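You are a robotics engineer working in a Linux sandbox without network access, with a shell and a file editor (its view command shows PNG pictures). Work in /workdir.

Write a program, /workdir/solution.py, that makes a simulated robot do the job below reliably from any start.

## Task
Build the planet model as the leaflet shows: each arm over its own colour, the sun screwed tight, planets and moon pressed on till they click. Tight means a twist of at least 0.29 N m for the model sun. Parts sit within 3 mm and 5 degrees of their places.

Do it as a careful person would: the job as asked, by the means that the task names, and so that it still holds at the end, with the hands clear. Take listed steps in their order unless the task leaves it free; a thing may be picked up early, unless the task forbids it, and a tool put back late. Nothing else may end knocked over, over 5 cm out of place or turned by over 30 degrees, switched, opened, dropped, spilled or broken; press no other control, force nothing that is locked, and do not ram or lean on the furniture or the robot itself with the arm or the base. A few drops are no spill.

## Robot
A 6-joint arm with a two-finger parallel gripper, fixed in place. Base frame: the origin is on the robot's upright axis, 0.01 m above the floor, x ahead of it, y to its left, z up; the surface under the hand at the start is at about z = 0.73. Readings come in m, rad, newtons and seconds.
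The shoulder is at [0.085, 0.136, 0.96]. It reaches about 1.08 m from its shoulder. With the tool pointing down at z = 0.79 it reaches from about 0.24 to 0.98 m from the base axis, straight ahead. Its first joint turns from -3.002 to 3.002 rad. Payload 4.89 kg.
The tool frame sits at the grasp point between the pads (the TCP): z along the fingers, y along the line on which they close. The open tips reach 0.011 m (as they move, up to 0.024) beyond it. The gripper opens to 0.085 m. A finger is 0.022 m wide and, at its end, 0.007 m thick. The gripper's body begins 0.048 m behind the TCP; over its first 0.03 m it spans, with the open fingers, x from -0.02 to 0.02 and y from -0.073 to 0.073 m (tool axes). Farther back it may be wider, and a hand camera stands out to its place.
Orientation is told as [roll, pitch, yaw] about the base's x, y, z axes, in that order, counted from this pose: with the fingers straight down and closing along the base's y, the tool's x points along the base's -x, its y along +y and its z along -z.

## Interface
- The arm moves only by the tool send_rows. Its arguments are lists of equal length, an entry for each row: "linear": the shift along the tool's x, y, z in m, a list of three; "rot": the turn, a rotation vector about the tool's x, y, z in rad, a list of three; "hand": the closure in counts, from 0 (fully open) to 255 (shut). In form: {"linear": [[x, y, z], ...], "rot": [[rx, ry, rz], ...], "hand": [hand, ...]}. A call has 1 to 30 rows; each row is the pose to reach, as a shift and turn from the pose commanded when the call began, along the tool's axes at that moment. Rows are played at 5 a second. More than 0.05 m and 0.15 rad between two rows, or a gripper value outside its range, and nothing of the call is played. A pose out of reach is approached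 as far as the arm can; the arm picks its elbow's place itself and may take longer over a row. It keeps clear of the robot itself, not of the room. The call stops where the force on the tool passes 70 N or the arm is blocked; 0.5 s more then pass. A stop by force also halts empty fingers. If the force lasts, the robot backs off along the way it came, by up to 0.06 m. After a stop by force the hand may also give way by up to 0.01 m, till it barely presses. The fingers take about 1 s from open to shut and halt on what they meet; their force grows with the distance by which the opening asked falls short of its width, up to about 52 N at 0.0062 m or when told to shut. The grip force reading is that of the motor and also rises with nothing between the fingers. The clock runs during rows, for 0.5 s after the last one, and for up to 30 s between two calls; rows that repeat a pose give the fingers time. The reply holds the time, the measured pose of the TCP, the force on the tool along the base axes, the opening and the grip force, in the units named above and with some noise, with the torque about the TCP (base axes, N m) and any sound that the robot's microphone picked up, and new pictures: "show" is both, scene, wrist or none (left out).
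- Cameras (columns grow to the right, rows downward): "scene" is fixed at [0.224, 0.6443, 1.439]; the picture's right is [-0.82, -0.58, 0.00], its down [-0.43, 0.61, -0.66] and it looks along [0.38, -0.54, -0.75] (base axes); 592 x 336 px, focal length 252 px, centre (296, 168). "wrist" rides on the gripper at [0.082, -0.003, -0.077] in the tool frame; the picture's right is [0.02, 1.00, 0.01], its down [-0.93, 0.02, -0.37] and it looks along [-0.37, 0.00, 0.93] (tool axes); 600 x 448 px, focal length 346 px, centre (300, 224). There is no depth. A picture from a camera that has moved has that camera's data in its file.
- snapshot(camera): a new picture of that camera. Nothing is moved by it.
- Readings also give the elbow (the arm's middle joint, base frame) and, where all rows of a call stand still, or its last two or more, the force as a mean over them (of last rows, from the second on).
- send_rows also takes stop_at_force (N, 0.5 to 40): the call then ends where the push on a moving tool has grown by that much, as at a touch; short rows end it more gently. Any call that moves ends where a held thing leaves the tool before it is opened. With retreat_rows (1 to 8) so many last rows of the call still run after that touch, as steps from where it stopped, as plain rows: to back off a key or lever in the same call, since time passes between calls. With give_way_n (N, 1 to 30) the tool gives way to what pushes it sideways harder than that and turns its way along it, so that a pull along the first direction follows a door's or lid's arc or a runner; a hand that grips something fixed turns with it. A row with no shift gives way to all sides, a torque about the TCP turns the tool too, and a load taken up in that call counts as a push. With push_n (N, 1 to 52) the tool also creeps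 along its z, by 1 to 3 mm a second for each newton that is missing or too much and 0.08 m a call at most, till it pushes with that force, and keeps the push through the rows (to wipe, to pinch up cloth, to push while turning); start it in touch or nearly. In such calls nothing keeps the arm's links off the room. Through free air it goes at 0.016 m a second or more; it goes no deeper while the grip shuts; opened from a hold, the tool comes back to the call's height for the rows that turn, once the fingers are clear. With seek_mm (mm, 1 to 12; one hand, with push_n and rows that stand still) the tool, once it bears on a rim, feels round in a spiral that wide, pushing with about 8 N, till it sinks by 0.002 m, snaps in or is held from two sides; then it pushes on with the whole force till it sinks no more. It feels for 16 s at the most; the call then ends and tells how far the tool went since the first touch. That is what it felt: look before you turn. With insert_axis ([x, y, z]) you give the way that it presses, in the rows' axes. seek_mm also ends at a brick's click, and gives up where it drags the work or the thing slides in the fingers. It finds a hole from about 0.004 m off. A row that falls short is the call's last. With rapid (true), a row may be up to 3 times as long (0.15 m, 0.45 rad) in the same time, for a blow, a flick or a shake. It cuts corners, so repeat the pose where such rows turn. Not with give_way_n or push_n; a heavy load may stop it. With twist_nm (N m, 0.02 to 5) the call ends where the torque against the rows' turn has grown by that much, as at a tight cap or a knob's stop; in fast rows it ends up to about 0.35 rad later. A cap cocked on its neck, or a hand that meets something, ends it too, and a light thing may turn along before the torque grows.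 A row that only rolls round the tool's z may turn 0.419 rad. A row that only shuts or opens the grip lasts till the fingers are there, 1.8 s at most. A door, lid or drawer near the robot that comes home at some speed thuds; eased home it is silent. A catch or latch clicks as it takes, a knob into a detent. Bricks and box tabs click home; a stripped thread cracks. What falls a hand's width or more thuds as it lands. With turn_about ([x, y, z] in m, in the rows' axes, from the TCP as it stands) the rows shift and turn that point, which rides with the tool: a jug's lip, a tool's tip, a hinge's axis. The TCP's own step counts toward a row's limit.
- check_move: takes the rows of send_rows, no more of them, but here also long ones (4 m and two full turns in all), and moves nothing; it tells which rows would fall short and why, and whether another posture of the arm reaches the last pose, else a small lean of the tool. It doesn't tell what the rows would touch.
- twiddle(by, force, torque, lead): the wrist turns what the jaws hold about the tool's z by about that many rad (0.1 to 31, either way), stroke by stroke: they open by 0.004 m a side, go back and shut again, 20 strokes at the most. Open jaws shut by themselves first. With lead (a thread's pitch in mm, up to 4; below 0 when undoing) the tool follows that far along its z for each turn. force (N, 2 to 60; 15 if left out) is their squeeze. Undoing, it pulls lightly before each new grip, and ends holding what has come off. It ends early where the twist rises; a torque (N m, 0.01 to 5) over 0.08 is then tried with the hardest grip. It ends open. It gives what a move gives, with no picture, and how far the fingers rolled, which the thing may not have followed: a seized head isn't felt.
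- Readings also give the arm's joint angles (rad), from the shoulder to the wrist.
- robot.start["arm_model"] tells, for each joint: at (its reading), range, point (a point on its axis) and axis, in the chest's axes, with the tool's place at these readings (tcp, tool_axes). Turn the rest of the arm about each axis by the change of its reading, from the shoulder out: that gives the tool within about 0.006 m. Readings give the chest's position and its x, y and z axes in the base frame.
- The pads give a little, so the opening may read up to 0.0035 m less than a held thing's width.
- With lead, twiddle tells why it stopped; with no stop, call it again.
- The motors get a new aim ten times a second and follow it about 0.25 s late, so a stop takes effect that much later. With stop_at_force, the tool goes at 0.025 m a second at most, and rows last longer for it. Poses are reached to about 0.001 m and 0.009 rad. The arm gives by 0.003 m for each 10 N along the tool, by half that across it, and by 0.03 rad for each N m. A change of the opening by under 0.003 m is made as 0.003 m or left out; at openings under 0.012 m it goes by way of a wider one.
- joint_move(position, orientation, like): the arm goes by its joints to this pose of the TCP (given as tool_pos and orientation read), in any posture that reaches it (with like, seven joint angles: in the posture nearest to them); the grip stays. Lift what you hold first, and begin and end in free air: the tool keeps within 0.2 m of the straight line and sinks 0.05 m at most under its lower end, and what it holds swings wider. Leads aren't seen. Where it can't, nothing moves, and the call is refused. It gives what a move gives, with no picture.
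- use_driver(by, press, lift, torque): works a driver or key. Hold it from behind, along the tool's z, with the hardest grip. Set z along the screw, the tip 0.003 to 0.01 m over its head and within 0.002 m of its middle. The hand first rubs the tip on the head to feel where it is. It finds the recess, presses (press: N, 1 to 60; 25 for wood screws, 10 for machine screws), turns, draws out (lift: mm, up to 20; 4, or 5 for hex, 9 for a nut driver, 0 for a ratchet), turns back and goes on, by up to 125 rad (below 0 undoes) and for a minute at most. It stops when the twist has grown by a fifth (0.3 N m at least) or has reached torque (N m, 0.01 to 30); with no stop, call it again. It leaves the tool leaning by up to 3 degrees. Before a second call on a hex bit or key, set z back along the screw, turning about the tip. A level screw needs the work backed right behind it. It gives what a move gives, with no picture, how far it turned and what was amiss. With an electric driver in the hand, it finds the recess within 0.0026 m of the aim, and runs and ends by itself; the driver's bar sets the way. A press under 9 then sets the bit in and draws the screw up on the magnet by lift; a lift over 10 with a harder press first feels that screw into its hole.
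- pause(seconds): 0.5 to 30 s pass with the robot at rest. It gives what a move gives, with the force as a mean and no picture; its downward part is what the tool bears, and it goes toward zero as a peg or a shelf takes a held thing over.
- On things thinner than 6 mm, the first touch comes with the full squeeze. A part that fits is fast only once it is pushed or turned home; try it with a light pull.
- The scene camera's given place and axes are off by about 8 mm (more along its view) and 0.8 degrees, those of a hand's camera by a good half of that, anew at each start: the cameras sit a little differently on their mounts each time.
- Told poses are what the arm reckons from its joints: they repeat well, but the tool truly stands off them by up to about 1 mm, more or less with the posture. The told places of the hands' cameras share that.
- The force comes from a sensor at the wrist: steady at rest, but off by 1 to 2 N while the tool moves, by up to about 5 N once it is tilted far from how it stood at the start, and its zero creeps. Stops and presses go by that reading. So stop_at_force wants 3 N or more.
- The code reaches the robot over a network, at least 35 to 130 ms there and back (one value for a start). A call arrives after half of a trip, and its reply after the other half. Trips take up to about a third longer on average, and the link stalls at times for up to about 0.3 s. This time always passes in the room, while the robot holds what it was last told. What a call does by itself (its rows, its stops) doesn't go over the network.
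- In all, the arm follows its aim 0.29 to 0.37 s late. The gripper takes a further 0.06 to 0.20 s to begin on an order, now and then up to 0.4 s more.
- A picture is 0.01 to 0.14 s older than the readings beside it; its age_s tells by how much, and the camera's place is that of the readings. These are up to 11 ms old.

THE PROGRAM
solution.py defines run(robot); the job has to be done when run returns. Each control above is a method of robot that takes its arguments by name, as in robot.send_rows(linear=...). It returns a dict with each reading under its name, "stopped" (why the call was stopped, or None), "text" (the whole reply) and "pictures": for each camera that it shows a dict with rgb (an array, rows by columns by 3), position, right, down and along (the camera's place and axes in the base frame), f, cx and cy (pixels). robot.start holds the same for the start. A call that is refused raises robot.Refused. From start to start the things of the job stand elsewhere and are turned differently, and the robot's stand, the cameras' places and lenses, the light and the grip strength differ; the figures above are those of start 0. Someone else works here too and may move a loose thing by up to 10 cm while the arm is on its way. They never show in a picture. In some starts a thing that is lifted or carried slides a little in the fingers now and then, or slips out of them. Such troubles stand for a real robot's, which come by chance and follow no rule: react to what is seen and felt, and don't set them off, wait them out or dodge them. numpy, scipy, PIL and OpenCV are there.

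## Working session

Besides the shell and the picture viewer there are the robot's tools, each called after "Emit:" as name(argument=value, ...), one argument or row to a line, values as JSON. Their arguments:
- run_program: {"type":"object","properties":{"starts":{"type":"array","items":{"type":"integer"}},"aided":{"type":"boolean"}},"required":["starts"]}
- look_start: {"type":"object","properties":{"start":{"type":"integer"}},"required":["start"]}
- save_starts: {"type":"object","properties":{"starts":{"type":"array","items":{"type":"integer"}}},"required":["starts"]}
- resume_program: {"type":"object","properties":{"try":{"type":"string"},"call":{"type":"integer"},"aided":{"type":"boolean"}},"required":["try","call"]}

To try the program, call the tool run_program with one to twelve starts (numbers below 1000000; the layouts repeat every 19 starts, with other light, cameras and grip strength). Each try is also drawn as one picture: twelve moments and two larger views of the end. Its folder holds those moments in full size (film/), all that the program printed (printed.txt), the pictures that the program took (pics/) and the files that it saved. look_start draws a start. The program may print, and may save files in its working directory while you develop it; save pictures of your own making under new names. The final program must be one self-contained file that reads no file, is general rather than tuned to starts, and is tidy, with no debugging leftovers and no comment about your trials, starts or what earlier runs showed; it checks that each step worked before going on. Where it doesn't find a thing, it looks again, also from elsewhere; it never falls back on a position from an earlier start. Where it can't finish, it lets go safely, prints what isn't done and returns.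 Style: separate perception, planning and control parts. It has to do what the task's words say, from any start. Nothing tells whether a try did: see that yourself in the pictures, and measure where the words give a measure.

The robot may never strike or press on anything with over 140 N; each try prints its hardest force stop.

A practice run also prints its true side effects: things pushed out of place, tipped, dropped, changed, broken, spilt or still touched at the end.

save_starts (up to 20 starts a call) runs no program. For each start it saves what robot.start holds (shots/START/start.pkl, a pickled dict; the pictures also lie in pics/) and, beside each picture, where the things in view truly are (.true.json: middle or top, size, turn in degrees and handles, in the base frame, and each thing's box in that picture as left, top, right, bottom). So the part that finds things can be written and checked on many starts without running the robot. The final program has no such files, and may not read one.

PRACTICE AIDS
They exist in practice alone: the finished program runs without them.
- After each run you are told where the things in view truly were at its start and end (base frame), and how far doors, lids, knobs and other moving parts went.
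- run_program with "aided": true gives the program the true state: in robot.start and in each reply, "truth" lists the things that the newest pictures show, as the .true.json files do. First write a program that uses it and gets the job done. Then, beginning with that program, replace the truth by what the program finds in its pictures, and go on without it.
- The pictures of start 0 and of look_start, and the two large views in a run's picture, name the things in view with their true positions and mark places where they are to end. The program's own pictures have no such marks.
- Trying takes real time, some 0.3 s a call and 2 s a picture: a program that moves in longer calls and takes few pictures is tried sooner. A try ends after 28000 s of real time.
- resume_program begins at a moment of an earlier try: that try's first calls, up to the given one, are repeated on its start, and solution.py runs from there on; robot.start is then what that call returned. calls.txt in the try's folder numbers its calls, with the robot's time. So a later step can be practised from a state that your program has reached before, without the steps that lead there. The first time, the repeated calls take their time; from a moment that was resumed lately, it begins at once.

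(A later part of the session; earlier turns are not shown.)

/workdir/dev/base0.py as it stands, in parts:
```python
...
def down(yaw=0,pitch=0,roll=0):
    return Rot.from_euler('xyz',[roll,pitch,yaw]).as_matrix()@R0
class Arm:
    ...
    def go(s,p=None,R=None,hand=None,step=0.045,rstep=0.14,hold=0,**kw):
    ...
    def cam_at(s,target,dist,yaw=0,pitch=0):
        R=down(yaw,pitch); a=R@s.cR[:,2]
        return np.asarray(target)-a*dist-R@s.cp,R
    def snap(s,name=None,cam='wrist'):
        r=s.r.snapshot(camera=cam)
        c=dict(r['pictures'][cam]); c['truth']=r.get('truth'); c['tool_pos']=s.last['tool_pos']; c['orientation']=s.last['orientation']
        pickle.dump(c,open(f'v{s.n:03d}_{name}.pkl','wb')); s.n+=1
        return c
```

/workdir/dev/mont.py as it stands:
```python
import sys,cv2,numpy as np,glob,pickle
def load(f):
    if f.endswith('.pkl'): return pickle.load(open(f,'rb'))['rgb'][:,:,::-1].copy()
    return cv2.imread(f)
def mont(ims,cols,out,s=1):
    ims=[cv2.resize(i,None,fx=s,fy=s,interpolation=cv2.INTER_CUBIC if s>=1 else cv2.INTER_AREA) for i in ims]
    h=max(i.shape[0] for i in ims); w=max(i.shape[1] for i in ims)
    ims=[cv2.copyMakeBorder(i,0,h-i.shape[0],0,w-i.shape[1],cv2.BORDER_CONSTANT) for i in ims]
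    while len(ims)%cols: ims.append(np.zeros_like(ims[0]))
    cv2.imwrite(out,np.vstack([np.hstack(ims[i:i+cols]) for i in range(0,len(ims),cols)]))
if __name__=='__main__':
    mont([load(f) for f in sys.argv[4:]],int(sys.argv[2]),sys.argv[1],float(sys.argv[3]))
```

```bash
cd /workdir && cat > dev/st.py <<'E'
import json,pickle,numpy as np,sys
for i in map(int,sys.argv[1:]):
    seen={}
    for c in ['scene','wrist']:
        for t in json.load(open(f'shots/{i}/pics/000_{c}.true.json'))['things']:
            seen[(t['name'],tuple(t['centre']))]=t
    st=[t for t in seen.values() if 'stand' in t['name']][0]
    d=pickle.load(open(f'shots/{i}/start.pkl','rb'))
    print(i,len(seen),d['tool_pos'],st['centre'],st['yaw'],st['size'][0],'maxr %.3f'%max(np.hypot(*t['centre'][:2]) for t in seen.values()),[(t['name'].split()[-1],t['size'][0],t['tilt']) for t in seen.values() if t['tilt']>0])
E
python3 dev/st.py $(seq 0 38)
cat > dev/e1.py <<'E'
def run(robot):
    a=Arm(robot)
    def look(name,t,d,yaw,pitch,zsafe=0.9):
        p,R=a.cam_at(t,d,yaw,pitch)
        if a.p[2]<zsafe: a.go([a.p[0],a.p[1],zsafe])
        a.go([p[0],p[1],max(zsafe,p[2])],R)
        r=a.go(p,R); return a.snap(name)
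    for t in robot.start['truth']:
        if t['tilt']>20 and 'arm' not in t['name']:
            print(t)
            n=t['name'].split()[-1]; az=np.arctan2(t['centre'][1],t['centre'][0])
            look(n,t['centre'],0.15,az,0,0.97)
            for y in (-1.6,1.6,2.6): look(n,t['centre'],0.16,az+y,-0.5 if y<2 else -0.2)
            a.go(a.p+[0,0,0.1],down(az))
E
cat dev/base0.py dev/e1.py > solution.py
```

```text
0 16 [0.549, 0.046, 1.0879] [0.684, 0.265, 0.814] -140.0 0.179 maxr 1.023 []
1 16 [0.3535, -0.4744, 1.08] [0.639, -0.289, 0.811] 32.0 0.171 maxr 1.014 []
2 16 [0.5375, 0.159, 1.0369] [0.664, 0.255, 0.818] -83.0 0.17 maxr 0.966 [('arm', 0.08, 11)]
3 16 [0.499, -0.2467, 0.9975] [0.604, 0.197, 0.82] 144.0 0.18 maxr 0.964 [('arm', 0.084, 13)]
4 15 [0.61, 0.09, 1.1026] [0.657, -0.242, 0.824] -148.0 0.18 maxr 1.057 [('uranus', 0.025, 49)]
5 16 [0.4598, -0.2303, 1.0887] [0.721, 0.19, 0.831] -86.0 0.178 maxr 1.067 [('arm', 0.203, 4), ('arm', 0.083, 20)]
6 16 [0.3091, 0.3319, 0.9973] [0.452, 0.582, 0.816] 35.0 0.181 maxr 0.915 []
7 16 [0.3314, 0.3375, 1.0897] [0.605, 0.225, 0.821] 126.0 0.17 maxr 1.027 [('arm', 0.194, 4), ('neptune', 0.023, 153)]
8 16 [0.5593, 0.0248, 1.0196] [0.633, 0.088, 0.831] 98.0 0.177 maxr 0.869 [('saturn', 0.05, 43)]
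9 16 [0.4756, 0.2037, 1.0583] [0.669, 0.156, 0.815] -118.0 0.176 maxr 0.989 [('neptune', 0.024, 50), ('saturn', 0.05, 26)]
10 16 [0.4705, -0.2211, 1.0825] [0.593, 0.198, 0.811] 141.0 0.172 maxr 1.014 [('saturn', 0.049, 43)]
11 16 [0.3377, 0.3666, 1.0232] [0.667, 0.239, 0.815] -42.0 0.179 maxr 1.005 []
12 16 [0.4344, 0.3568, 1.0429] [0.744, 0.237, 0.829] -84.0 0.176 maxr 1.049 []
13 16 [0.4857, -0.4175, 1.0964] [0.661, 0.143, 0.82] 85.0 0.174 maxr 1.037 []
14 16 [0.0325, -0.4567, 1.0617] [0.444, -0.417, 0.825] -164.0 0.179 maxr 0.974 [('uranus', 0.025, 90), ('saturn', 0.051, 26), ('earth', 0.021, 90)]
15 16 [0.4194, -0.1444, 1.016] [0.614, 0.224, 0.817] 45.0 0.175 maxr 0.981 [('neptune', 0.024, 50), ('mars', 0.018, 96), ('earth', 0.021, 90)]
16 16 [0.3245, 0.4098, 1.0743] [0.678, 0.185, 0.824] 178.0 0.181 maxr 0.976 []
17 16 [0.338, 0.4868, 1.0881] [0.774, 0.202, 0.83] -82.0 0.183 maxr 1.035 []
18 16 [0.36, 0.2968, 1.0119] [0.701, 0.302, 0.832] 105.0 0.183 maxr 1.053 [('earth', 0.022, 59)]
19 16 [0.3878, -0.2082, 0.9948] [0.684, 0.265, 0.814] -140.0 0.179 maxr 1.023 []
20 16 [0.5564, 0.0632, 1.0037] [0.639, -0.289, 0.811] 32.0 0.171 maxr 1.014 []
21 16 [0.4673, -0.1644, 1.0984] [0.664, 0.255, 0.818] -83.0 0.17 maxr 0.966 [('arm', 0.08, 11)]
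22 16 [0.5575, -0.2344, 1.0492] [0.604, 0.196, 0.82] 144.0 0.18 maxr 0.965 [('arm', 0.084, 13)]
23 16 [0.4245, -0.1058, 1.0617] [0.657, -0.242, 0.824] -148.0 0.18 maxr 1.057 [('uranus', 0.025, 90)]
24 16 [0.4389, 0.2216, 1.0815] [0.72, 0.191, 0.831] -86.0 0.178 maxr 1.067 [('arm', 0.203, 4), ('arm', 0.083, 20)]
25 16 [0.5719, 0.1019, 0.995] [0.452, 0.582, 0.816] 35.0 0.181 maxr 0.917 [('neptune', 0.024, 50)]
26 16 [0.3776, 0.3768, 1.0708] [0.605, 0.225, 0.821] 126.0 0.17 maxr 1.026 [('arm', 0.194, 4), ('neptune', 0.023, 154)]
27 16 [0.4383, 0.3522, 1.1051] [0.633, 0.087, 0.831] 98.0 0.177 maxr 0.870 [('saturn', 0.05, 43)]
28 16 [0.4829, 0.0109, 0.9871] [0.669, 0.156, 0.815] -118.0 0.176 maxr 0.989 [('neptune', 0.024, 50), ('saturn', 0.05, 26)]
29 16 [0.472, -0.1476, 0.9893] [0.593, 0.198, 0.811] 141.0 0.172 maxr 1.014 [('saturn', 0.049, 43)]
30 16 [0.5291, -0.1433, 1.0683] [0.667, 0.239, 0.815] -42.0 0.179 maxr 1.005 []
31 14 [0.4015, -0.1804, 1.0873] [0.744, 0.237, 0.829] -84.0 0.176 maxr 1.049 []
32 16 [0.5173, 0.3426, 1.0492] [0.661, 0.143, 0.82] 85.0 0.174 maxr 1.037 []
33 16 [0.5221, -0.2901, 1.1002] [0.444, -0.417, 0.825] -164.0 0.179 maxr 0.974 [('uranus', 0.025, 49), ('saturn', 0.051, 43), ('earth', 0.021, 90)]
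34 16 [0.4473, 0.4658, 1.0212] [0.614, 0.224, 0.817] 45.0 0.175 maxr 0.981 [('neptune', 0.024, 90)]
35 16 [0.4901, -0.3913, 1.0509] [0.678, 0.185, 0.824] 179.0 0.181 maxr 0.976 []
36 16 [0.4858, -0.2587, 1.0239] [0.774, 0.203, 0.83] -82.0 0.183 maxr 1.036 []
37 16 [0.5109, 0.2881, 1.1016] [0.701, 0.302, 0.832] 105.0 0.183 maxr 1.053 [('earth', 0.022, 59)]
38 16 [0.5199, 0.2082, 1.0352] [0.684, 0.265, 0.814] -140.0 0.179 maxr 1.023 []
```

Emit:
run_program(
  starts=[14,15],
  aided=true,
)

```text
start 14: the program ran to its end; ended at 52 s after 48 calls; force stops 0; side effects: none; picture: runs/008_start14/film.png
truly, at the start (base frame, m): planet stand middle [0.444, -0.417, 0.825], turned -164.0 degrees; planet arm middle [0.878, -0.422, 0.764], turned -136.0 degrees; planet arm middle [0.883, -0.339, 0.764], turned 31.0 degrees; planet arm middle [0.83, -0.314, 0.764], turned -155.0 degrees; planet arm middle [0.82, -0.245, 0.764], turned 35.0 degrees; planet arm middle [0.75, -0.21, 0.764], turned 58.0 degrees; planet arm middle [0.338, -0.553, 0.764], turned -135.0 degrees; planet arm middle [0.708, -0.165, 0.764], turned -112.0 degrees; planet arm middle [0.301, -0.494, 0.764], turned -119.0 degrees; brass sleeve middle [0.587, -0.307, 0.759], turned 55.0 degrees; planet neptune middle [0.396, -0.752, 0.763], turned -137.0 degrees; planet uranus middle [0.285, -0.882, 0.753], turned 56.0 degrees; planet saturn middle [0.22, -0.743, 0.758], turned 72.0 degrees; planet jupiter middle [0.367, -0.632, 0.769], turned 2.0 degrees; planet mars middle [0.322, -0.774, 0.76], turned 84.0 degrees; planet earth middle [0.728, -0.624, 0.752], turned -151.0 degrees
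truly, at the end (base frame, m): planet stand middle [0.444, -0.417, 0.825], turned -164.0 degrees; planet arm middle [0.878, -0.422, 0.764], turned -136.0 degrees; planet arm middle [0.883, -0.339, 0.764], turned 31.0 degrees; planet arm middle [0.83, -0.314, 0.764], turned -155.0 degrees; planet arm middle [0.82, -0.245, 0.764], turned 35.0 degrees; planet arm middle [0.75, -0.21, 0.764], turned 58.0 degrees; planet arm middle [0.338, -0.553, 0.764], turned -135.0 degrees; planet arm middle [0.301, -0.494, 0.764], turned -119.0 degrees; brass sleeve middle [0.587, -0.307, 0.759], turned 55.0 degrees; planet neptune middle [0.396, -0.752, 0.763], turned -137.0 degrees; planet uranus middle [0.285, -0.882, 0.753], turned 56.0 degrees; planet saturn middle [0.22, -0.743, 0.758], turned 72.0 degrees; planet jupiter middle [0.367, -0.632, 0.769], turned 2.0 degrees; planet mars middle [0.322, -0.774, 0.76], turned 84.0 degrees; planet earth middle [0.728, -0.624, 0.752], turned -151.0 degrees; planet venus middle [0.211, -0.571, 0.761], turned 28.0 degrees
0001, 0.9601]
chest axes: [[1.0, 0.0, 0.0], [0.0, 1.0, 0.0], [0.0, 0.0, 1.0]]
SHORT [ 0.734  -0.6125  0.9   ] time: 47.3
tool_pos: [0.7334, -0.6113, 0.8798]
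orientation: [0.021, -0.497, -2.346]
wrist_force: [1.3, -0.4, -0.8]
ft_torque: [0.01, 0.15, -0.06]
grip_width: 0.0851
finger_force: 0.0
joint angles: [-0.757, 1.4, 0.0, 0.019, 1.433, 2.068, 1.58]
elbow: [0.3691, -0.283, 1.0321]
out of reach, approached as far as the arm can: row 1 (row 1: joint 3 at its end (1 is at the shoulder); short by 0.02 m and 0.0 rad)
joints allow a turn about the tool's z of: [1.396, -4.538]
chest position: [0.0, 0.0001, 0.9601]
chest axes: [[1.0, 0.0, 0.0], [0.0, 1.0, 0.0], [0.0, 0.0, 1.0]]
SHORT [ 0.7247 -0.6181  0.9   ] time: 48.2
tool_pos: [0.7314, -0.611, 0.8798]
orientation: [0.024, -0.488, -2.37]
wrist_force: [1.2, 0.0, -1.7]
ft_torque: [-0.08, 0.18, -0.05]
grip_width: 0.0851
finger_force: 0.0
joint angles: [-0.761, 1.398, 0.0, 0.019, 1.426, 2.059, 1.6]
elbow: [0.3681, -0.284, 1.0331]
out of reach, approached as far as the arm can: row 1 (row 1: joint 3 at its end (1 is at the shoulder); short by 0.002 m and 0.105 rad)
joints allow a turn about the tool's z of: [1.396, -4.538]
chest position: [0.0, 0.0001, 0.9601]
chest axes: [[1.0, 0.0, 0.0], [0.0, 1.0, 0.0], [0.0, 0.0, 1.0]]
SHORT [ 0.7247 -0.6181  0.8222] time: 49.0
tool_pos: [0.7311, -0.6102, 0.8789]
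orientation: [0.035, -0.491, -2.402]
wrist_force: [1.8, -0.3, -1.2]
ft_torque: [-0.03, 0.25, -0.09]
grip_width: 0.0851
finger_force: 0.0
joint angles: [-0.759, 1.393, 0.0, 0.031, 1.428, 2.061, 1.632]
elbow: [0.3681, -0.283, 1.035]
out of reach, approached as far as the arm can: row 1 (row 1: joint 3 at its end (1 is at the shoulder); short by 0.003 m and 0.105 rad)
joints allow a turn about the tool's z of: [1.396, -4.538]
chest position: [0.0, 0.0001, 0.9601]
chest axes: [[1.0, 0.0, 0.0], [0.0, 1.0, 0.0], [0.0, 0.0, 1.0]]
SHORT [ 0.7311 -0.6102  0.9789] time: 52.2
tool_pos: [0.7295, -0.6097, 0.9628]
orientation: [-0.051, -0.072, -0.956]
wrist_force: [0.7, -0.2, -0.3]
ft_torque: [0.03, 0.1, -0.04]
grip_width: 0.0851
finger_force: 0.0
joint angles: [-0.873, 1.257, 0.0, 0.042, 1.365, 1.627, 0.084]
elbow: [0.325, -0.3051, 1.091]
out of reach, approached as far as the arm can: row 12 (row 12: joint 3 at its end (1 is at the shoulder); short by 0.008 m and 0.14 rad)
joints allow a turn about the tool's z of: [2.967, -3.142]
chest position: [0.0, 0.0001, 0.9601]
chest axes: [[1.0, 0.0, 0.0], [0.0, 1.0, 0.0], [0.0, 0.0, 1.0]]

start 15: the program ran to its end; ended at 62 s after 49 calls; force stops 0; side effects: none; picture: runs/008_start15/film.png
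truly, at the start (base frame, m): planet stand middle [0.614, 0.224, 0.817], turned 45.0 degrees; planet arm middle [0.823, 0.534, 0.757], turned -88.0 degrees; planet arm middle [0.728, 0.526, 0.757], turned 89.0 degrees; planet arm middle [0.778, 0.544, 0.757], turned 82.0 degrees; planet arm middle [0.671, 0.556, 0.757], turned -100.0 degrees; planet arm middle [0.556, 0.515, 0.757], turned 27.0 degrees; planet arm middle [0.607, -0.012, 0.757], turned 6.0 degrees; planet arm middle [0.546, 0.607, 0.757], turned 1.0 degrees; planet arm middle [0.494, -0.006, 0.749], turned 116.0 degrees; brass sleeve middle [0.568, 0.446, 0.752], turned -149.0 degrees; planet neptune middle [0.697, -0.27, 0.746], turned -9.0 degrees; planet uranus middle [0.792, -0.137, 0.757], turned -95.0 degrees; planet saturn middle [0.748, -0.071, 0.767], turned 84.0 degrees; planet jupiter middle [0.709, 0.032, 0.762], turned -153.0 degrees; planet mars middle [0.813, -0.027, 0.752], turned 148.0 degrees; planet earth middle [0.884, -0.177, 0.745], turned -88.0 degrees
truly, at the end (base frame, m): planet stand middle [0.614, 0.224, 0.817], turned 45.0 degrees; planet arm middle [0.823, 0.534, 0.757], turned -88.0 degrees; planet arm middle [0.728, 0.526, 0.757], turned 89.0 degrees; planet arm middle [0.778, 0.544, 0.757], turned 82.0 degrees; planet arm middle [0.671, 0.556, 0.757], turned -100.0 degrees; planet arm middle [0.556, 0.515, 0.757], turned 27.0 degrees; planet arm middle [0.607, -0.012, 0.757], turned 6.0 degrees; planet arm middle [0.546, 0.607, 0.757], turned 1.0 degrees; planet arm middle [0.494, -0.006, 0.749], turned 116.0 degrees; brass sleeve middle [0.568, 0.446, 0.752], turned -149.0 degrees; planet uranus middle [0.792, -0.137, 0.757], turned -95.0 degrees; planet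 saturn middle [0.748, -0.071, 0.767], turned 84.0 degrees; planet jupiter middle [0.709, 0.032, 0.762], turned -153.0 degrees; planet mars middle [0.813, -0.027, 0.752], turned 148.0 degrees; planet earth middle [0.884, -0.177, 0.745], turned -88.0 degrees; planet mercury middle [0.767, -0.204, 0.752], turned -102.0 degrees
 -88.0, 'tilt': 90, 'foot_top_z': [0.73, 0.76]}
SHORT [ 0.8885 -0.2061  0.9   ] time: 54.0
tool_pos: [0.8818, -0.1585, 0.8998]
orientation: [0.009, -0.497, -2.339]
wrist_force: [-0.1, -0.3, 0.7]
ft_torque: [0.11, -0.04, -0.03]
grip_width: 0.0851
finger_force: 0.1
joint angles: [-0.23, 1.326, 0.0, 0.047, 1.112, 1.998, 2.162]
elbow: [0.4631, -0.0882, 1.0622]
out of reach, approached as far as the arm can: row 5 (row 5: joint 3 at its end (1 is at the shoulder); short by 0.003 m and 0.14 rad)
joints allow a turn about the tool's z of: [0.873, -5.061]
chest position: [-0.0002, -0.0003, 0.9599]
chest axes: [[1.0, -0.0001, 0.0], [0.0001, 1.0, 0.0], [0.0, 0.0, 1.0]]
SHORT [ 0.8885 -0.2061  0.8034] time: 55.0
tool_pos: [0.8803, -0.1586, 0.8992]
orientation: [0.011, -0.492, -2.367]
wrist_force: [0.2, -0.5, 1.0]
ft_torque: [0.14, -0.04, -0.03]
grip_width: 0.0851
finger_force: 0.2
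joint angles: [-0.234, 1.33, 0.0, 0.044, 1.105, 1.988, 2.187]
elbow: [0.463, -0.0892, 1.062]
out of reach, approached as far as the arm can: row 1 (row 1: joint 3 at its end (1 is at the shoulder); short by 0.005 m and 0.105 rad)
joints allow a turn about the tool's z of: [0.873, -5.236]
chest position: [-0.0002, -0.0003, 0.9599]
chest axes: [[1.0, 0.0, 0.0], [0.0, 1.0, 0.0], [0.0, 0.0, 1.0]]
SHORT [ 0.8972 -0.1765  0.9   ] time: 56.9
tool_pos: [0.8787, -0.1595, 0.8993]
orientation: [0.025, -0.487, -2.417]
wrist_force: [0.1, -0.8, 0.9]
ft_torque: [0.17, -0.04, -0.04]
grip_width: 0.0851
finger_force: 0.1
joint angles: [-0.237, 1.33, 0.0, 0.04, 1.096, 1.979, 2.231]
elbow: [0.463, -0.09, 1.0618]
out of reach, approached as far as the arm can: row 1 (row 1: joint 3 at its end (1 is at the shoulder); short by 0.003 m and 0.087 rad)
joints allow a turn about the tool's z of: [0.698, -5.236]
chest position: [-0.0002, -0.0003, 0.9599]
chest axes: [[1.0, 0.0, 0.0], [0.0, 1.0, 0.0], [0.0, 0.0, 1.0]]
SHORT [ 0.8972 -0.1765  0.809 ] time: 57.9
tool_pos: [0.8778, -0.1596, 0.8951]
orientation: [0.033, -0.468, -2.483]
wrist_force: [-0.2, -0.9, 0.8]
ft_torque: [0.18, -0.09, -0.04]
grip_width: 0.0851
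finger_force: 0.0
joint angles: [-0.244, 1.333, 0.0, 0.035, 1.093, 1.955, 2.285]
elbow: [0.463, -0.093, 1.0599]
out of reach, approached as far as the arm can: row 1 (row 1: joint 3 at its end (1 is at the shoulder); short by 0.005 m and 0.07 rad)
joints allow a turn about the tool's z of: [0.698, -5.236]
chest position: [-0.0002, -0.0003, 0.9599]
chest axes: [[1.0, 0.0, 0.0], [0.0, 1.0, 0.0], [0.0, 0.0, 1.0]]
```

```bash
cd /workdir && grep -h "^{" runs/008*/printed.txt; python3 - <<'E'
import sys; sys.path.insert(0,'dev')
from mont import *
ims=[]
for f in sorted(glob.glob('runs/008_start1*/v*.pkl')):
    c=pickle.load(open(f,'rb')); n=f.split('_')[-1][:-4]
    t=[t for t in c['truth'] if n in t['name']]
    if not t: continue
    d=np.array(t[0]['centre'])-c['position']; z=d@c['along']
    u=c['cx']+c['f']*(d@c['right'])/z; v=c['cy']+c['f']*(d@c['down'])/z
    s=300/(c['f']*(0.075 if n=='saturn' else 0.05)/z)
    im=cv2.warpAffine(c['rgb'][:,:,::-1].copy(),np.array([[s,0,150-s*u],[0,s,150-s*v]]),(300,300),flags=cv2.INTER_CUBIC)
    cv2.putText(im,f"{n} {t[0]['tilt']} el{np.degrees(np.arcsin(-d[2]/np.linalg.norm(d))):.0f}",(3,15),0,0.5,(0,0,255))
    ims.append(im)
mont(ims,6,'tmp/a.png')
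E
```

```text
{'name': 'planet uranus', 'centre': [0.285, -0.882, 0.753], 'size': [0.025, 0.025, 0.027], 'yaw': 56.0, 'tilt': 90, 'foot_top_z': [0.738, 0.769]}
{'name': 'planet saturn', 'centre': [0.22, -0.743, 0.758], 'size': [0.051, 0.051, 0.032], 'yaw': 72.0, 'tilt': 26, 'foot_top_z': [0.729, 0.786]}
{'name': 'planet earth', 'centre': [0.728, -0.624, 0.752], 'size': [0.021, 0.021, 0.023], 'yaw': -151.0, 'tilt': 90, 'foot_top_z': [0.739, 0.765]}
{'name': 'planet neptune', 'centre': [0.697, -0.27, 0.746], 'size': [0.024, 0.024, 0.026], 'yaw': -9.0, 'tilt': 50, 'foot_top_z': [0.727, 0.766]}
{'name': 'planet mars', 'centre': [0.813, -0.027, 0.752], 'size': [0.018, 0.018, 0.019], 'yaw': 148.0, 'tilt': 96, 'foot_top_z': [0.739, 0.766]}
{'name': 'planet earth', 'centre': [0.884, -0.177, 0.745], 'size': [0.021, 0.021, 0.023], 'yaw': -88.0, 'tilt': 90, 'foot_top_z': [0.73, 0.76]}
```

View /workdir/tmp/a.png

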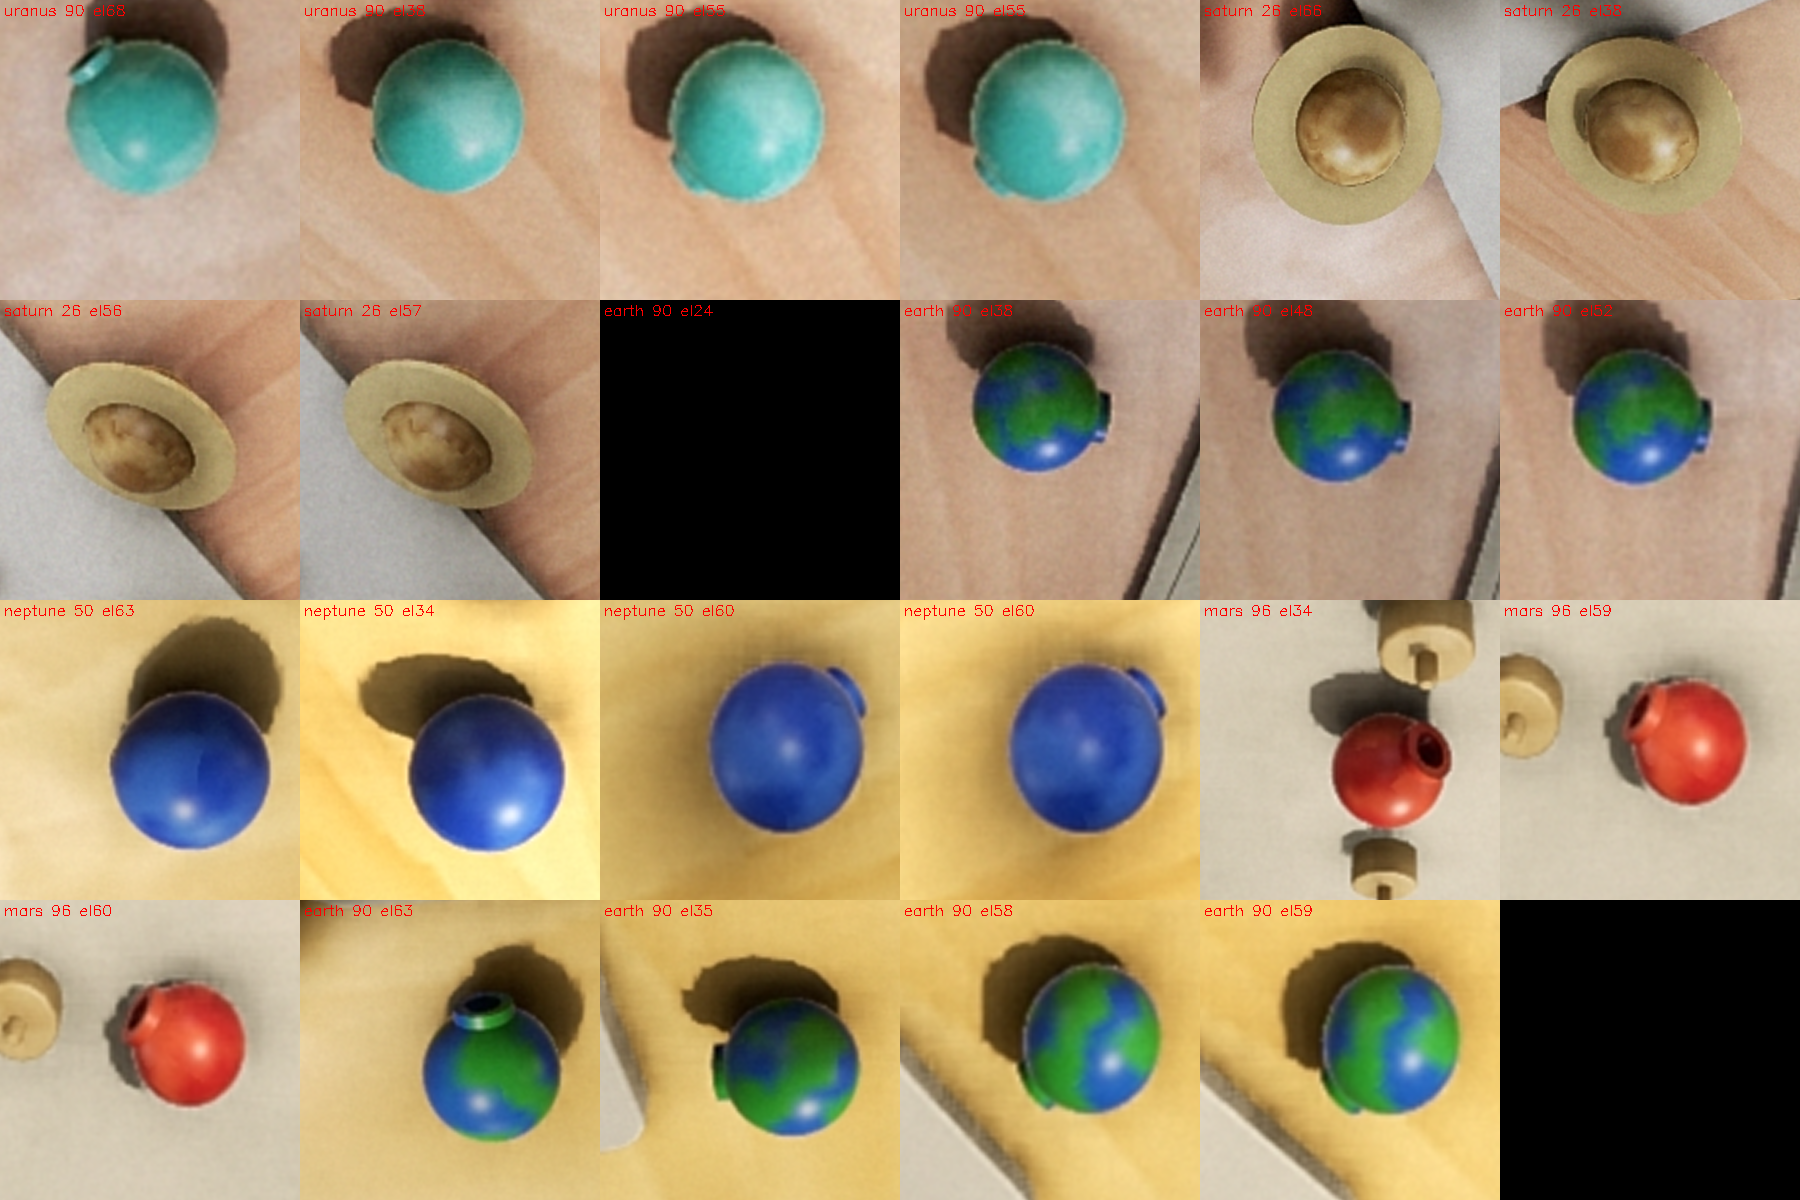

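```bash
cd /workdir && cat > dev/base1.py <<'E'
import numpy as np, cv2, pickle, time
from scipy.spatial.transform import Rotation
np.set_printoptions(precision=4,suppress=True,linewidth=200)
UP=np.array([0.,0,1]); TOOL_DOWN=np.diag([-1.,1,-1])
_log=None
def log(*a):
    global _log
    if _log is None: _log=open('log.txt','w')
    print(*a,file=_log,flush=True)
def unit(v):
    v=np.asarray(v,float); return v/np.linalg.norm(v,axis=-1,keepdims=True)
def turn(v): return Rotation.from_rotvec(v).as_matrix()
def rotvec(R): return Rotation.from_matrix(R).as_rotvec()
def wrap(a): return (a+np.pi)%(2*np.pi)-np.pi
def heading(a): return np.array([np.cos(a),np.sin(a),0.])
def tool_axes(yaw,pitch=0.): return turn(UP*yaw)@turn([0,pitch,0])@TOOL_DOWN
class Kin:
    def __init__(s,start):
        m=start['arm_model']; P=np.array(m['point']); n=np.array(m['axis'][1])
        s.base=np.array(start['chest position'])+P[0]
        flat=lambda v: np.linalg.norm(v-n*(v@n))
        z=np.array(m['axis'][6]); W=P[6]+z*((P[5]-P[6])@z)
        s.side=(W-P[0])@n; s.upper=flat(P[3]-P[1]); s.fore=flat(P[4]-P[3]); s.link=flat(W-P[4]); s.tool=np.linalg.norm(np.array(m['tcp'])-W)
    def ik(s,p,R):
        z=R[:,2]; W=p-s.tool*z-s.base; r=np.hypot(W[0],W[1])
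        if r<s.side+0.1: return None
        q1=np.arctan2(W[1],W[0])-np.arcsin(s.side/r); e=heading(q1); n=heading(q1+np.pi/2)
        th=np.arctan2(z@e,z[2])%(2*np.pi)-np.pi/2
        d=e*np.sin(th)+UP*np.cos(th); A=W-s.link*d; L=np.hypot(A@e,A[2])
        c=(L*L-s.upper**2-s.fore**2)/(2*s.upper*s.fore)
        if abs(c)>0.99: return None
        q3=np.arccos(c); q2=np.arctan2(A@e,A[2])-np.arctan2(s.fore*np.sin(q3),s.upper+s.fore*c)
        q4=q2+q3+np.pi/2-th; q5=np.arccos(z@n); q6=np.arctan2(-R[:,0]@np.cross(z,d),-R[:,0]@d)
        if abs(q6)>3.03 or q3>2.7: return None
        return np.array([q1,q2,q3,q4,q5,q6])
class Arm:
    def __init__(s,robot):
        s.r=robot; s.take(robot.start); s.hand=0; s.n=0
        try: s.kin=Kin(robot.start)
        except KeyError:
            s.kin=Kin.__new__(Kin); s.kin.__dict__=dict(base=np.array([.06,0,.96]),side=.134,upper=.425,fore=.392,link=.1,tool=.242)
        c=(robot.start.get('pictures') or {}).get('wrist')
        if c is None: c=robot.snapshot(camera='wrist')['pictures']['wrist']
        s.cp=s.R.T@(c['position']-s.p); s.cR=s.R.T@np.array([c['right'],c['down'],c['along']]).T
    def take(s,r):
        s.last=r; s.p=np.array(r['tool_pos']); s.R=Rotation.from_euler('xyz',r['orientation']).as_matrix()@TOOL_DOWN
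        s.f=np.array(r['wrist_force']); s.w=r['grip_width']; s.q=np.array(r['joint angles'])[[0,1,3,4,5,6]]
        return r
    def brief(s,tag=''):
        r=s.last
        extra=[l for l in r['text'].split('\n') if not l.startswith(('time','tool_pos','orient','wrist_f','ft_t','grip_w','finger_f','joint','elbow','chest'))]
        log(tag,r['time'],r['tool_pos'],r['orientation'],'F',r['wrist_force'],'T',r['ft_torque'],'w',r['grip_width'],r['finger_force'],r['stopped'],extra)
    def play(s,poses,**kw):
        return s.take(s.r.send_rows(linear=[(s.R.T@(p-s.p)).tolist() for p,R in poses],rot=[rotvec(s.R.T@R).tolist() for p,R in poses],hand=[s.hand]*len(poses),**kw))
    def split(s,R,near):
        ax=np.cross(-UP,R[:,2]); sn=np.linalg.norm(ax); sw=ax*(np.arctan2(sn,-R[2,2])/sn if sn>1e-9 else 1)
        M=turn(-sw)@R; yaw=np.arctan2(-M[1,0],-M[0,0])
        return sw,near+wrap(yaw-near)
    def go(s,p=None,R=None,step=0.04,**kw):
        p=s.p if p is None else np.asarray(p,float); R=s.R if R is None else R
        q=s.kin.ik(p,R)
        if q is None: log('UNREACHABLE',p); return None
        for _ in range(20):
            s0,y0=s.split(s.R,s.q[0]-s.q[5]); s1,y1=s.split(R,q[0]-q[5])
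            n=int(max(np.linalg.norm(p-s.p)/step,(abs(y1-y0)+np.linalg.norm(s1-s0))/0.14))+1
            P=[(s.p+(p-s.p)*f,turn(s0+(s1-s0)*f)@tool_axes(y0+(y1-y0)*f)) for f in np.arange(1,n+1)/n]
            r=s.play(P[:30],**kw)
            if 'out of reach' in r['text']: s.brief('SHORT'); return r
            if r['stopped'] or n<=30: return r
    def grip(s,h,rows=1):
        s.hand=h; return s.play([(s.p,s.R)]*rows)
    def cam_at(s,target,dist,yaw=0,pitch=0):
        R=tool_axes(yaw,pitch); a=R@s.cR[:,2]
        return np.asarray(target)-a*dist-R@s.cp,R
    def over(s,p,R,z=0.96):
        if s.kin.ik(np.asarray(p),R) is None: log('UNREACHABLE',p); return None
        def top(p,R):
            h=max(z,p[2])
            while h>p[2] and s.kin.ik(np.array([p[0],p[1],h]),R) is None: h-=0.01
            return [p[0],p[1],max(h,p[2])]
        if s.p[2]<z-0.005: s.go(top(s.p,s.R))
        s.go(top(p,R),R); return s.go(p,R)
    def snap(s,name=None,cam='wrist'):
        r=s.r.snapshot(camera=cam)
        c=dict(r['pictures'][cam]); c['truth']=r.get('truth'); c['p']=s.p; c['R']=s.R; c['q']=s.q; c['w']=s.w
        pickle.dump(c,open(f'v{s.n:03d}_{name}.pkl','wb')); s.n+=1
        return c
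    def look(s,name,t,d,yaw,pitch,z=0.96):
        if s.over(*s.cam_at(t,d,yaw,pitch),z): return s.snap(name)
E
cat > dev/e1.py <<'E'
def run(robot):
    a=Arm(robot); log(a.kin.__dict__)
    S=np.array([0.684,0.265,0.79])
    for yaw,pitch,d in [(0,0,0.26),(0,-0.6,0.26),(1.0,-0.3,0.26),(2.0,0.1,0.26),(3.0,-0.1,0.26),(1.5,-0.6,0.26),(-0.8,-0.6,0.26),(-1.5,0.2,0.26),(-2.3,-0.2,0.26),(0.3,0.35,0.26),(0.3,0,0.36)]:
        a.look('stand',S,d,yaw,pitch,0.94); log(a.q,a.kin.ik(a.p,a.R))
    for yaw,pitch in [(0,-0.3),(-1.57,-0.1),(1.57,-0.6),(3.0,-0.3),(0.7,-0.6)]:
        a.look('green',[0.639,0.046,0.75],0.17,yaw,pitch)
    R=tool_axes(0)
    a.over([0.6,0.43,0.78],R)
    for h in (0,50,100,150,180,200,215,230,255):
        a.grip(h,3); a.brief(f'h{h}'); a.snap('fing')
        a.go([0.6,0.43,0.74],R,step=0.002,stop_at_force=4); a.brief('touch')
        a.go([0.6,0.43,0.775],R); a.brief('up')
    for i in range(4):
        a.go([0.6,0.43,0.775],R); a.brief('again')
    a.over([0.5,0.3,1.1],tool_axes(2.2)); a.snap('sc','scene')
    a.go([0.4,0.4,1.15],tool_axes(0.6)); a.snap('sc','scene'); a.grip(0,3)
    a.go([0.4,0.4,1.15],tool_axes(-0.97)); a.snap('sc','scene'); a.grip(180,3);a.snap('sc','scene')
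    a.go([0.4,0.4,1.15],tool_axes(2.17)); a.snap('sc','scene')
E
cat dev/base1.py dev/e1.py > solution.py
```

```text
(no output)
```

Emit:
run_program(
  starts=[0],
  aided=true,
)

```text
start 0: the program ran to its end; ended at 152 s after 107 calls; force stops 0; side effects: none; picture: runs/009_start0/film.png
truly, at the start (base frame, m): planet stand middle [0.684, 0.265, 0.814], turned -140.0 degrees; planet arm middle [0.754, 0.571, 0.753], turned 88.0 degrees; planet arm middle [0.868, 0.542, 0.753], turned -83.0 degrees; planet arm middle [0.797, 0.581, 0.753], turned 97.0 degrees; planet arm middle [0.676, 0.568, 0.753], turned 105.0 degrees; planet arm middle [0.617, 0.588, 0.753], turned 74.0 degrees; planet arm middle [0.639, 0.046, 0.753], turned -174.0 degrees; planet arm middle [0.562, 0.674, 0.753], turned 1.0 degrees; planet arm middle [0.515, 0.206, 0.744], turned 113.0 degrees; brass sleeve middle [0.542, 0.273, 0.748], turned -33.0 degrees; planet neptune middle [0.838, -0.039, 0.76], turned -90.0 degrees; planet uranus middle [0.829, -0.132, 0.753], turned 93.0 degrees; planet saturn middle [0.675, -0.074, 0.755], turned 154.0 degrees; planet jupiter middle [0.558, 0.083, 0.758], turned -77.0 degrees; planet mars middle [0.665, -0.136, 0.748], turned -13.0 degrees; planet earth middle [0.9, 0.095, 0.742], turned -103.0 degrees
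truly, at the end (base frame, m): planet stand middle [0.684, 0.265, 0.814], turned -140.0 degrees; planet arm middle [0.754, 0.571, 0.753], turned 88.0 degrees; planet arm middle [0.868, 0.542, 0.753], turned -83.0 degrees; planet arm middle [0.797, 0.581, 0.753], turned 97.0 degrees; planet arm middle [0.676, 0.568, 0.753], turned 105.0 degrees; planet arm middle [0.617, 0.588, 0.753], turned 74.0 degrees; planet arm middle [0.639, 0.046, 0.753], turned -174.0 degrees; planet arm middle [0.562, 0.674, 0.753], turned 1.0 degrees; planet arm middle [0.515, 0.206, 0.744], turned 113.0 degrees; brass sleeve middle [0.542, 0.273, 0.748], turned -33.0 degrees; planet jupiter middle [0.558, 0.083, 0.758], turned -77.0 degrees; model sun middle [0.551, -0.135, 0.762], turned -24.0 degrees
```

```bash
cd /workdir; d=$(ls -d runs/*|tail -1); echo $d; cut -c1-250 $d/log.txt; python3 dev/mont.py tmp/a.png 2 1.6 $d/v*_sc.pkl
```

```text
runs/009_start0
{'base': array([0.06  , 0.0001, 0.96  ]), 'side': np.float64(0.13397569436786), 'upper': np.float64(0.4249699363262106), 'fore': np.float64(0.3920747991392465), 'link': np.float64(0.09991619069904756), 'tool': np.float64(0.24196502712276935)}
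[0.211 0.457 1.492 1.957 1.567 0.209] [0.2108 0.4576 1.4933 1.9569 1.567  0.2108]
[0.321 0.284 2.176 3.035 1.752 0.264] [0.3205 0.2846 2.1772 3.0361 1.7515 0.2636]
[ 0.037  0.298  1.841  2.318  1.323 -0.937] [ 0.0373  0.298   1.8409  2.3178  1.3225 -0.9363]
[ 0.241  0.478  1.468  1.967  1.67  -1.761] [ 0.2414  0.4787  1.4672  1.9651  1.67   -1.7616]
[ 0.171  0.583  1.281  1.773  1.538 -2.826] [ 0.1701  0.584   1.2796  1.7717  1.5365 -2.8263]
[-0.182  0.407  1.775  2.107  0.977 -1.707] [-0.1814  0.4069  1.7765  2.1077  0.977  -1.7055]
[0.552 0.503 1.696 2.349 2.155 1.307] [0.5521 0.5024 1.696  2.348  2.1561 1.3073]
[0.099 0.457 1.51  1.972 1.37  1.604] [0.0989 0.4578 1.5106 1.9733 1.3698 1.6052]
[0.272 0.696 1.093 1.618 1.676 2.581] [0.2725 0.6956 1.0924 1.6187 1.6758 2.5816]
[ 0.222  0.815  0.86   1.325  1.593 -0.07 ] [ 0.2218  0.8143  0.8625  1.3266  1.5946 -0.0706]
[ 0.201  0.311  1.454  1.761  1.573 -0.098] [ 0.201   0.3098  1.4545  1.7625  1.573  -0.098 ]
UNREACHABLE [0.6432 0.0417 0.8324]
h0 79.1 [0.6008, 0.4306, 0.7803] [0.003, -0.002, 0.0] F [-0.2, -0.6, 0.7] T [0.08, -0.03, 0.0] w 0.085 0.0 None ['mean force: [-0.19, -0.53, 0.58]']
touch 83.5 [0.5998, 0.4302, 0.7488] [0.002, 0.0, 0.0] F [-0.1, -0.8, 1.2] T [0.05, -0.03, 0.0] w 0.085 0.1 stopped in row 19: the force on the tool changed by as much as was asked; the commanded pose now lies on the row's line, as far along as the to
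up 84.4 [0.5995, 0.4301, 0.7748] [0.003, -0.002, 0.0] F [0.0, -0.6, -0.4] T [0.09, 0.03, -0.01] w 0.085 0.1 None []
h50 86.1 [0.5996, 0.4302, 0.7749] [0.003, -0.002, 0.0] F [0.0, -0.7, -0.2] T [0.09, 0.03, 0.0] w 0.0683 0.0 None ['mean force: [0.1, -0.54, -0.38]']
touch 89.3 [0.5997, 0.4306, 0.755] [0.002, -0.002, 0.0] F [-0.4, -0.6, 1.7] T [0.05, -0.06, 0.0] w 0.0683 0.1 stopped in row 13: the force on the tool changed by as much as was asked; the commanded pose now lies on the row's line, as far along as the
up 90.2 [0.6005, 0.4296, 0.7748] [-0.002, 0.005, 0.0] F [-0.3, -0.6, -0.4] T [0.07, -0.04, -0.01] w 0.0683 0.2 None []
h100 91.9 [0.6006, 0.4297, 0.7749] [-0.003, 0.005, 0.0] F [-0.3, -0.7, -0.5] T [0.09, -0.03, 0.0] w 0.0523 0.1 None ['mean force: [-0.24, -0.66, -0.49]']
touch 94.7 [0.6003, 0.4297, 0.7585] [-0.002, 0.005, 0.0] F [0.1, -1.2, 0.2] T [0.15, 0.0, -0.02] w 0.0523 0.0 stopped in row 11: the force on the tool changed by as much as was asked; the commanded pose now lies on the row's line, as far along as the
up 95.6 [0.6, 0.4299, 0.7749] [0.003, -0.002, 0.0] F [-0.3, -0.6, 0.2] T [0.09, -0.01, -0.01] w 0.0523 0.0 None []
h150 97.3 [0.6, 0.4299, 0.7749] [0.003, -0.002, 0.0] F [-0.2, -0.6, 0.0] T [0.09, -0.01, -0.01] w 0.0351 0.1 None ['mean force: [-0.38, -0.48, 0.27]']
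touch 99.8 [0.6002, 0.4301, 0.7609] [0.002, -0.002, 0.0] F [0.0, -0.8, 1.6] T [0.07, -0.06, 0.01] w 0.0351 0.1 stopped in row 10: the force on the tool changed by as much as was asked; the commanded pose now lies on the row's line, as far along as th
up 100.7 [0.5998, 0.4298, 0.7749] [0.003, -0.002, 0.0] F [-0.2, -0.5, 0.0] T [0.06, -0.04, -0.02] w 0.0351 0.1 None []
h180 102.2 [0.5998, 0.4299, 0.775] [0.003, -0.002, 0.0] F [-0.4, -0.7, -0.1] T [0.08, -0.07, -0.02] w 0.0254 0.1 None ['mean force: [-0.41, -0.56, -0.05]']
touch 104.7 [0.5997, 0.4299, 0.7619] [0.002, 0.0, 0.0] F [0.2, -0.3, 1.7] T [0.04, -0.04, 0.01] w 0.0254 0.1 stopped in row 9: the force on the tool changed by as much as was asked; the commanded pose now lies on the row's line, as far along as the t
up 105.5 [0.6, 0.4298, 0.7749] [-0.011, 0.002, 0.0] F [-0.1, -0.3, -0.4] T [0.04, 0.0, -0.01] w 0.0254 0.1 None []
h200 107.1 [0.6, 0.4297, 0.7749] [-0.011, 0.002, 0.0] F [0.1, -0.3, -0.3] T [0.03, 0.02, -0.01] w 0.0183 0.0 None ['mean force: [-0.04, -0.34, -0.22]']
touch 109.5 [0.6001, 0.4305, 0.7623] [-0.002, 0.0, 0.0] F [-0.5, -0.7, 1.0] T [0.1, -0.1, 0.0] w 0.0183 0.0 stopped in row 9: the force on the tool changed by as much as was asked; the commanded pose now lies on the row's line, as far along as the to
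up 110.4 [0.6002, 0.4305, 0.7743] [-0.002, 0.0, 0.0] F [-0.3, -0.9, -0.5] T [0.11, -0.04, -0.01] w 0.0183 0.1 None []
h215 112.1 [0.6002, 0.4306, 0.7743] [-0.002, 0.0, 0.0] F [0.1, -0.8, -0.5] T [0.11, 0.02, -0.02] w 0.0133 0.1 None ['mean force: [-0.12, -0.95, -0.55]']
touch 114.5 [0.5998, 0.4297, 0.7623] [-0.002, 0.0, 0.0] F [0.2, -1.4, 1.4] T [0.19, 0.01, 0.02] w 0.0133 0.0 stopped in row 9: the force on the tool changed by as much as was asked; the commanded pose now lies on the row's line, as far along as the t
up 115.4 [0.6004, 0.4301, 0.7744] [-0.002, 0.0, 0.0] F [-0.3, -0.9, -0.3] T [0.11, -0.04, -0.03] w 0.0133 0.1 None []
h230 116.9 [0.6003, 0.4301, 0.7749] [-0.002, 0.0, 0.0] F [-0.2, -0.5, -0.1] T [0.08, -0.03, -0.02] w 0.009 0.0 None ['mean force: [-0.25, -0.52, -0.05]']
touch 119.3 [0.6005, 0.4302, 0.7621] [-0.002, 0.002, 0.0] F [0.0, -0.4, 1.0] T [0.05, -0.04, -0.02] w 0.009 0.1 stopped in row 9: the force on the tool changed by as much as was asked; the commanded pose now lies on the row's line, as far along as th
up 120.2 [0.5997, 0.4298, 0.7752] [0.009, -0.003, 0.0] F [-0.7, -0.9, -0.1] T [0.13, -0.11, -0.02] w 0.009 0.1 None []
h255 121.9 [0.5997, 0.4298, 0.7751] [0.009, -0.003, 0.0] F [-0.8, -0.8, -0.1] T [0.12, -0.13, -0.03] w 0.0 41.8 None ['mean force: [-0.62, -1.02, -0.17]']
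touch 124.3 [0.6, 0.4299, 0.7616] [0.009, -0.002, 0.0] F [-0.1, -0.8, 1.2] T [0.11, -0.04, 0.0] w 0.0 41.6 stopped in row 9: the force on the tool changed by as much as was asked; the commanded pose now lies on the row's line, as far along as the too
up 125.3 [0.5996, 0.4297, 0.7749] [-0.005, 0.0, 0.0] F [-0.4, -0.7, -0.1] T [0.09, -0.06, -0.02] w 0.0 41.5 None []
again 126.2 [0.6003, 0.4303, 0.7752] [-0.004, 0.0, 0.0] F [-0.3, -0.6, -0.4] T [0.07, -0.04, -0.02] w 0.0 41.6 None []
again 127.1 [0.5995, 0.4298, 0.7753] [0.004, 0.004, 0.0] F [0.0, -0.6, -0.2] T [0.07, 0.0, -0.02] w 0.0 41.6 None []
again 128.0 [0.6005, 0.4304, 0.7751] [-0.003, 0.0, 0.0] F [0.0, -0.6, -0.1] T [0.06, 0.0, -0.02] w 0.0 41.8 None []
again 128.9 [0.5995, 0.4299, 0.775] [-0.003, 0.0, 0.0] F [0.0, -0.7, -0.1] T [0.09, 0.0, -0.01] w 0.0 41.9 None []
```

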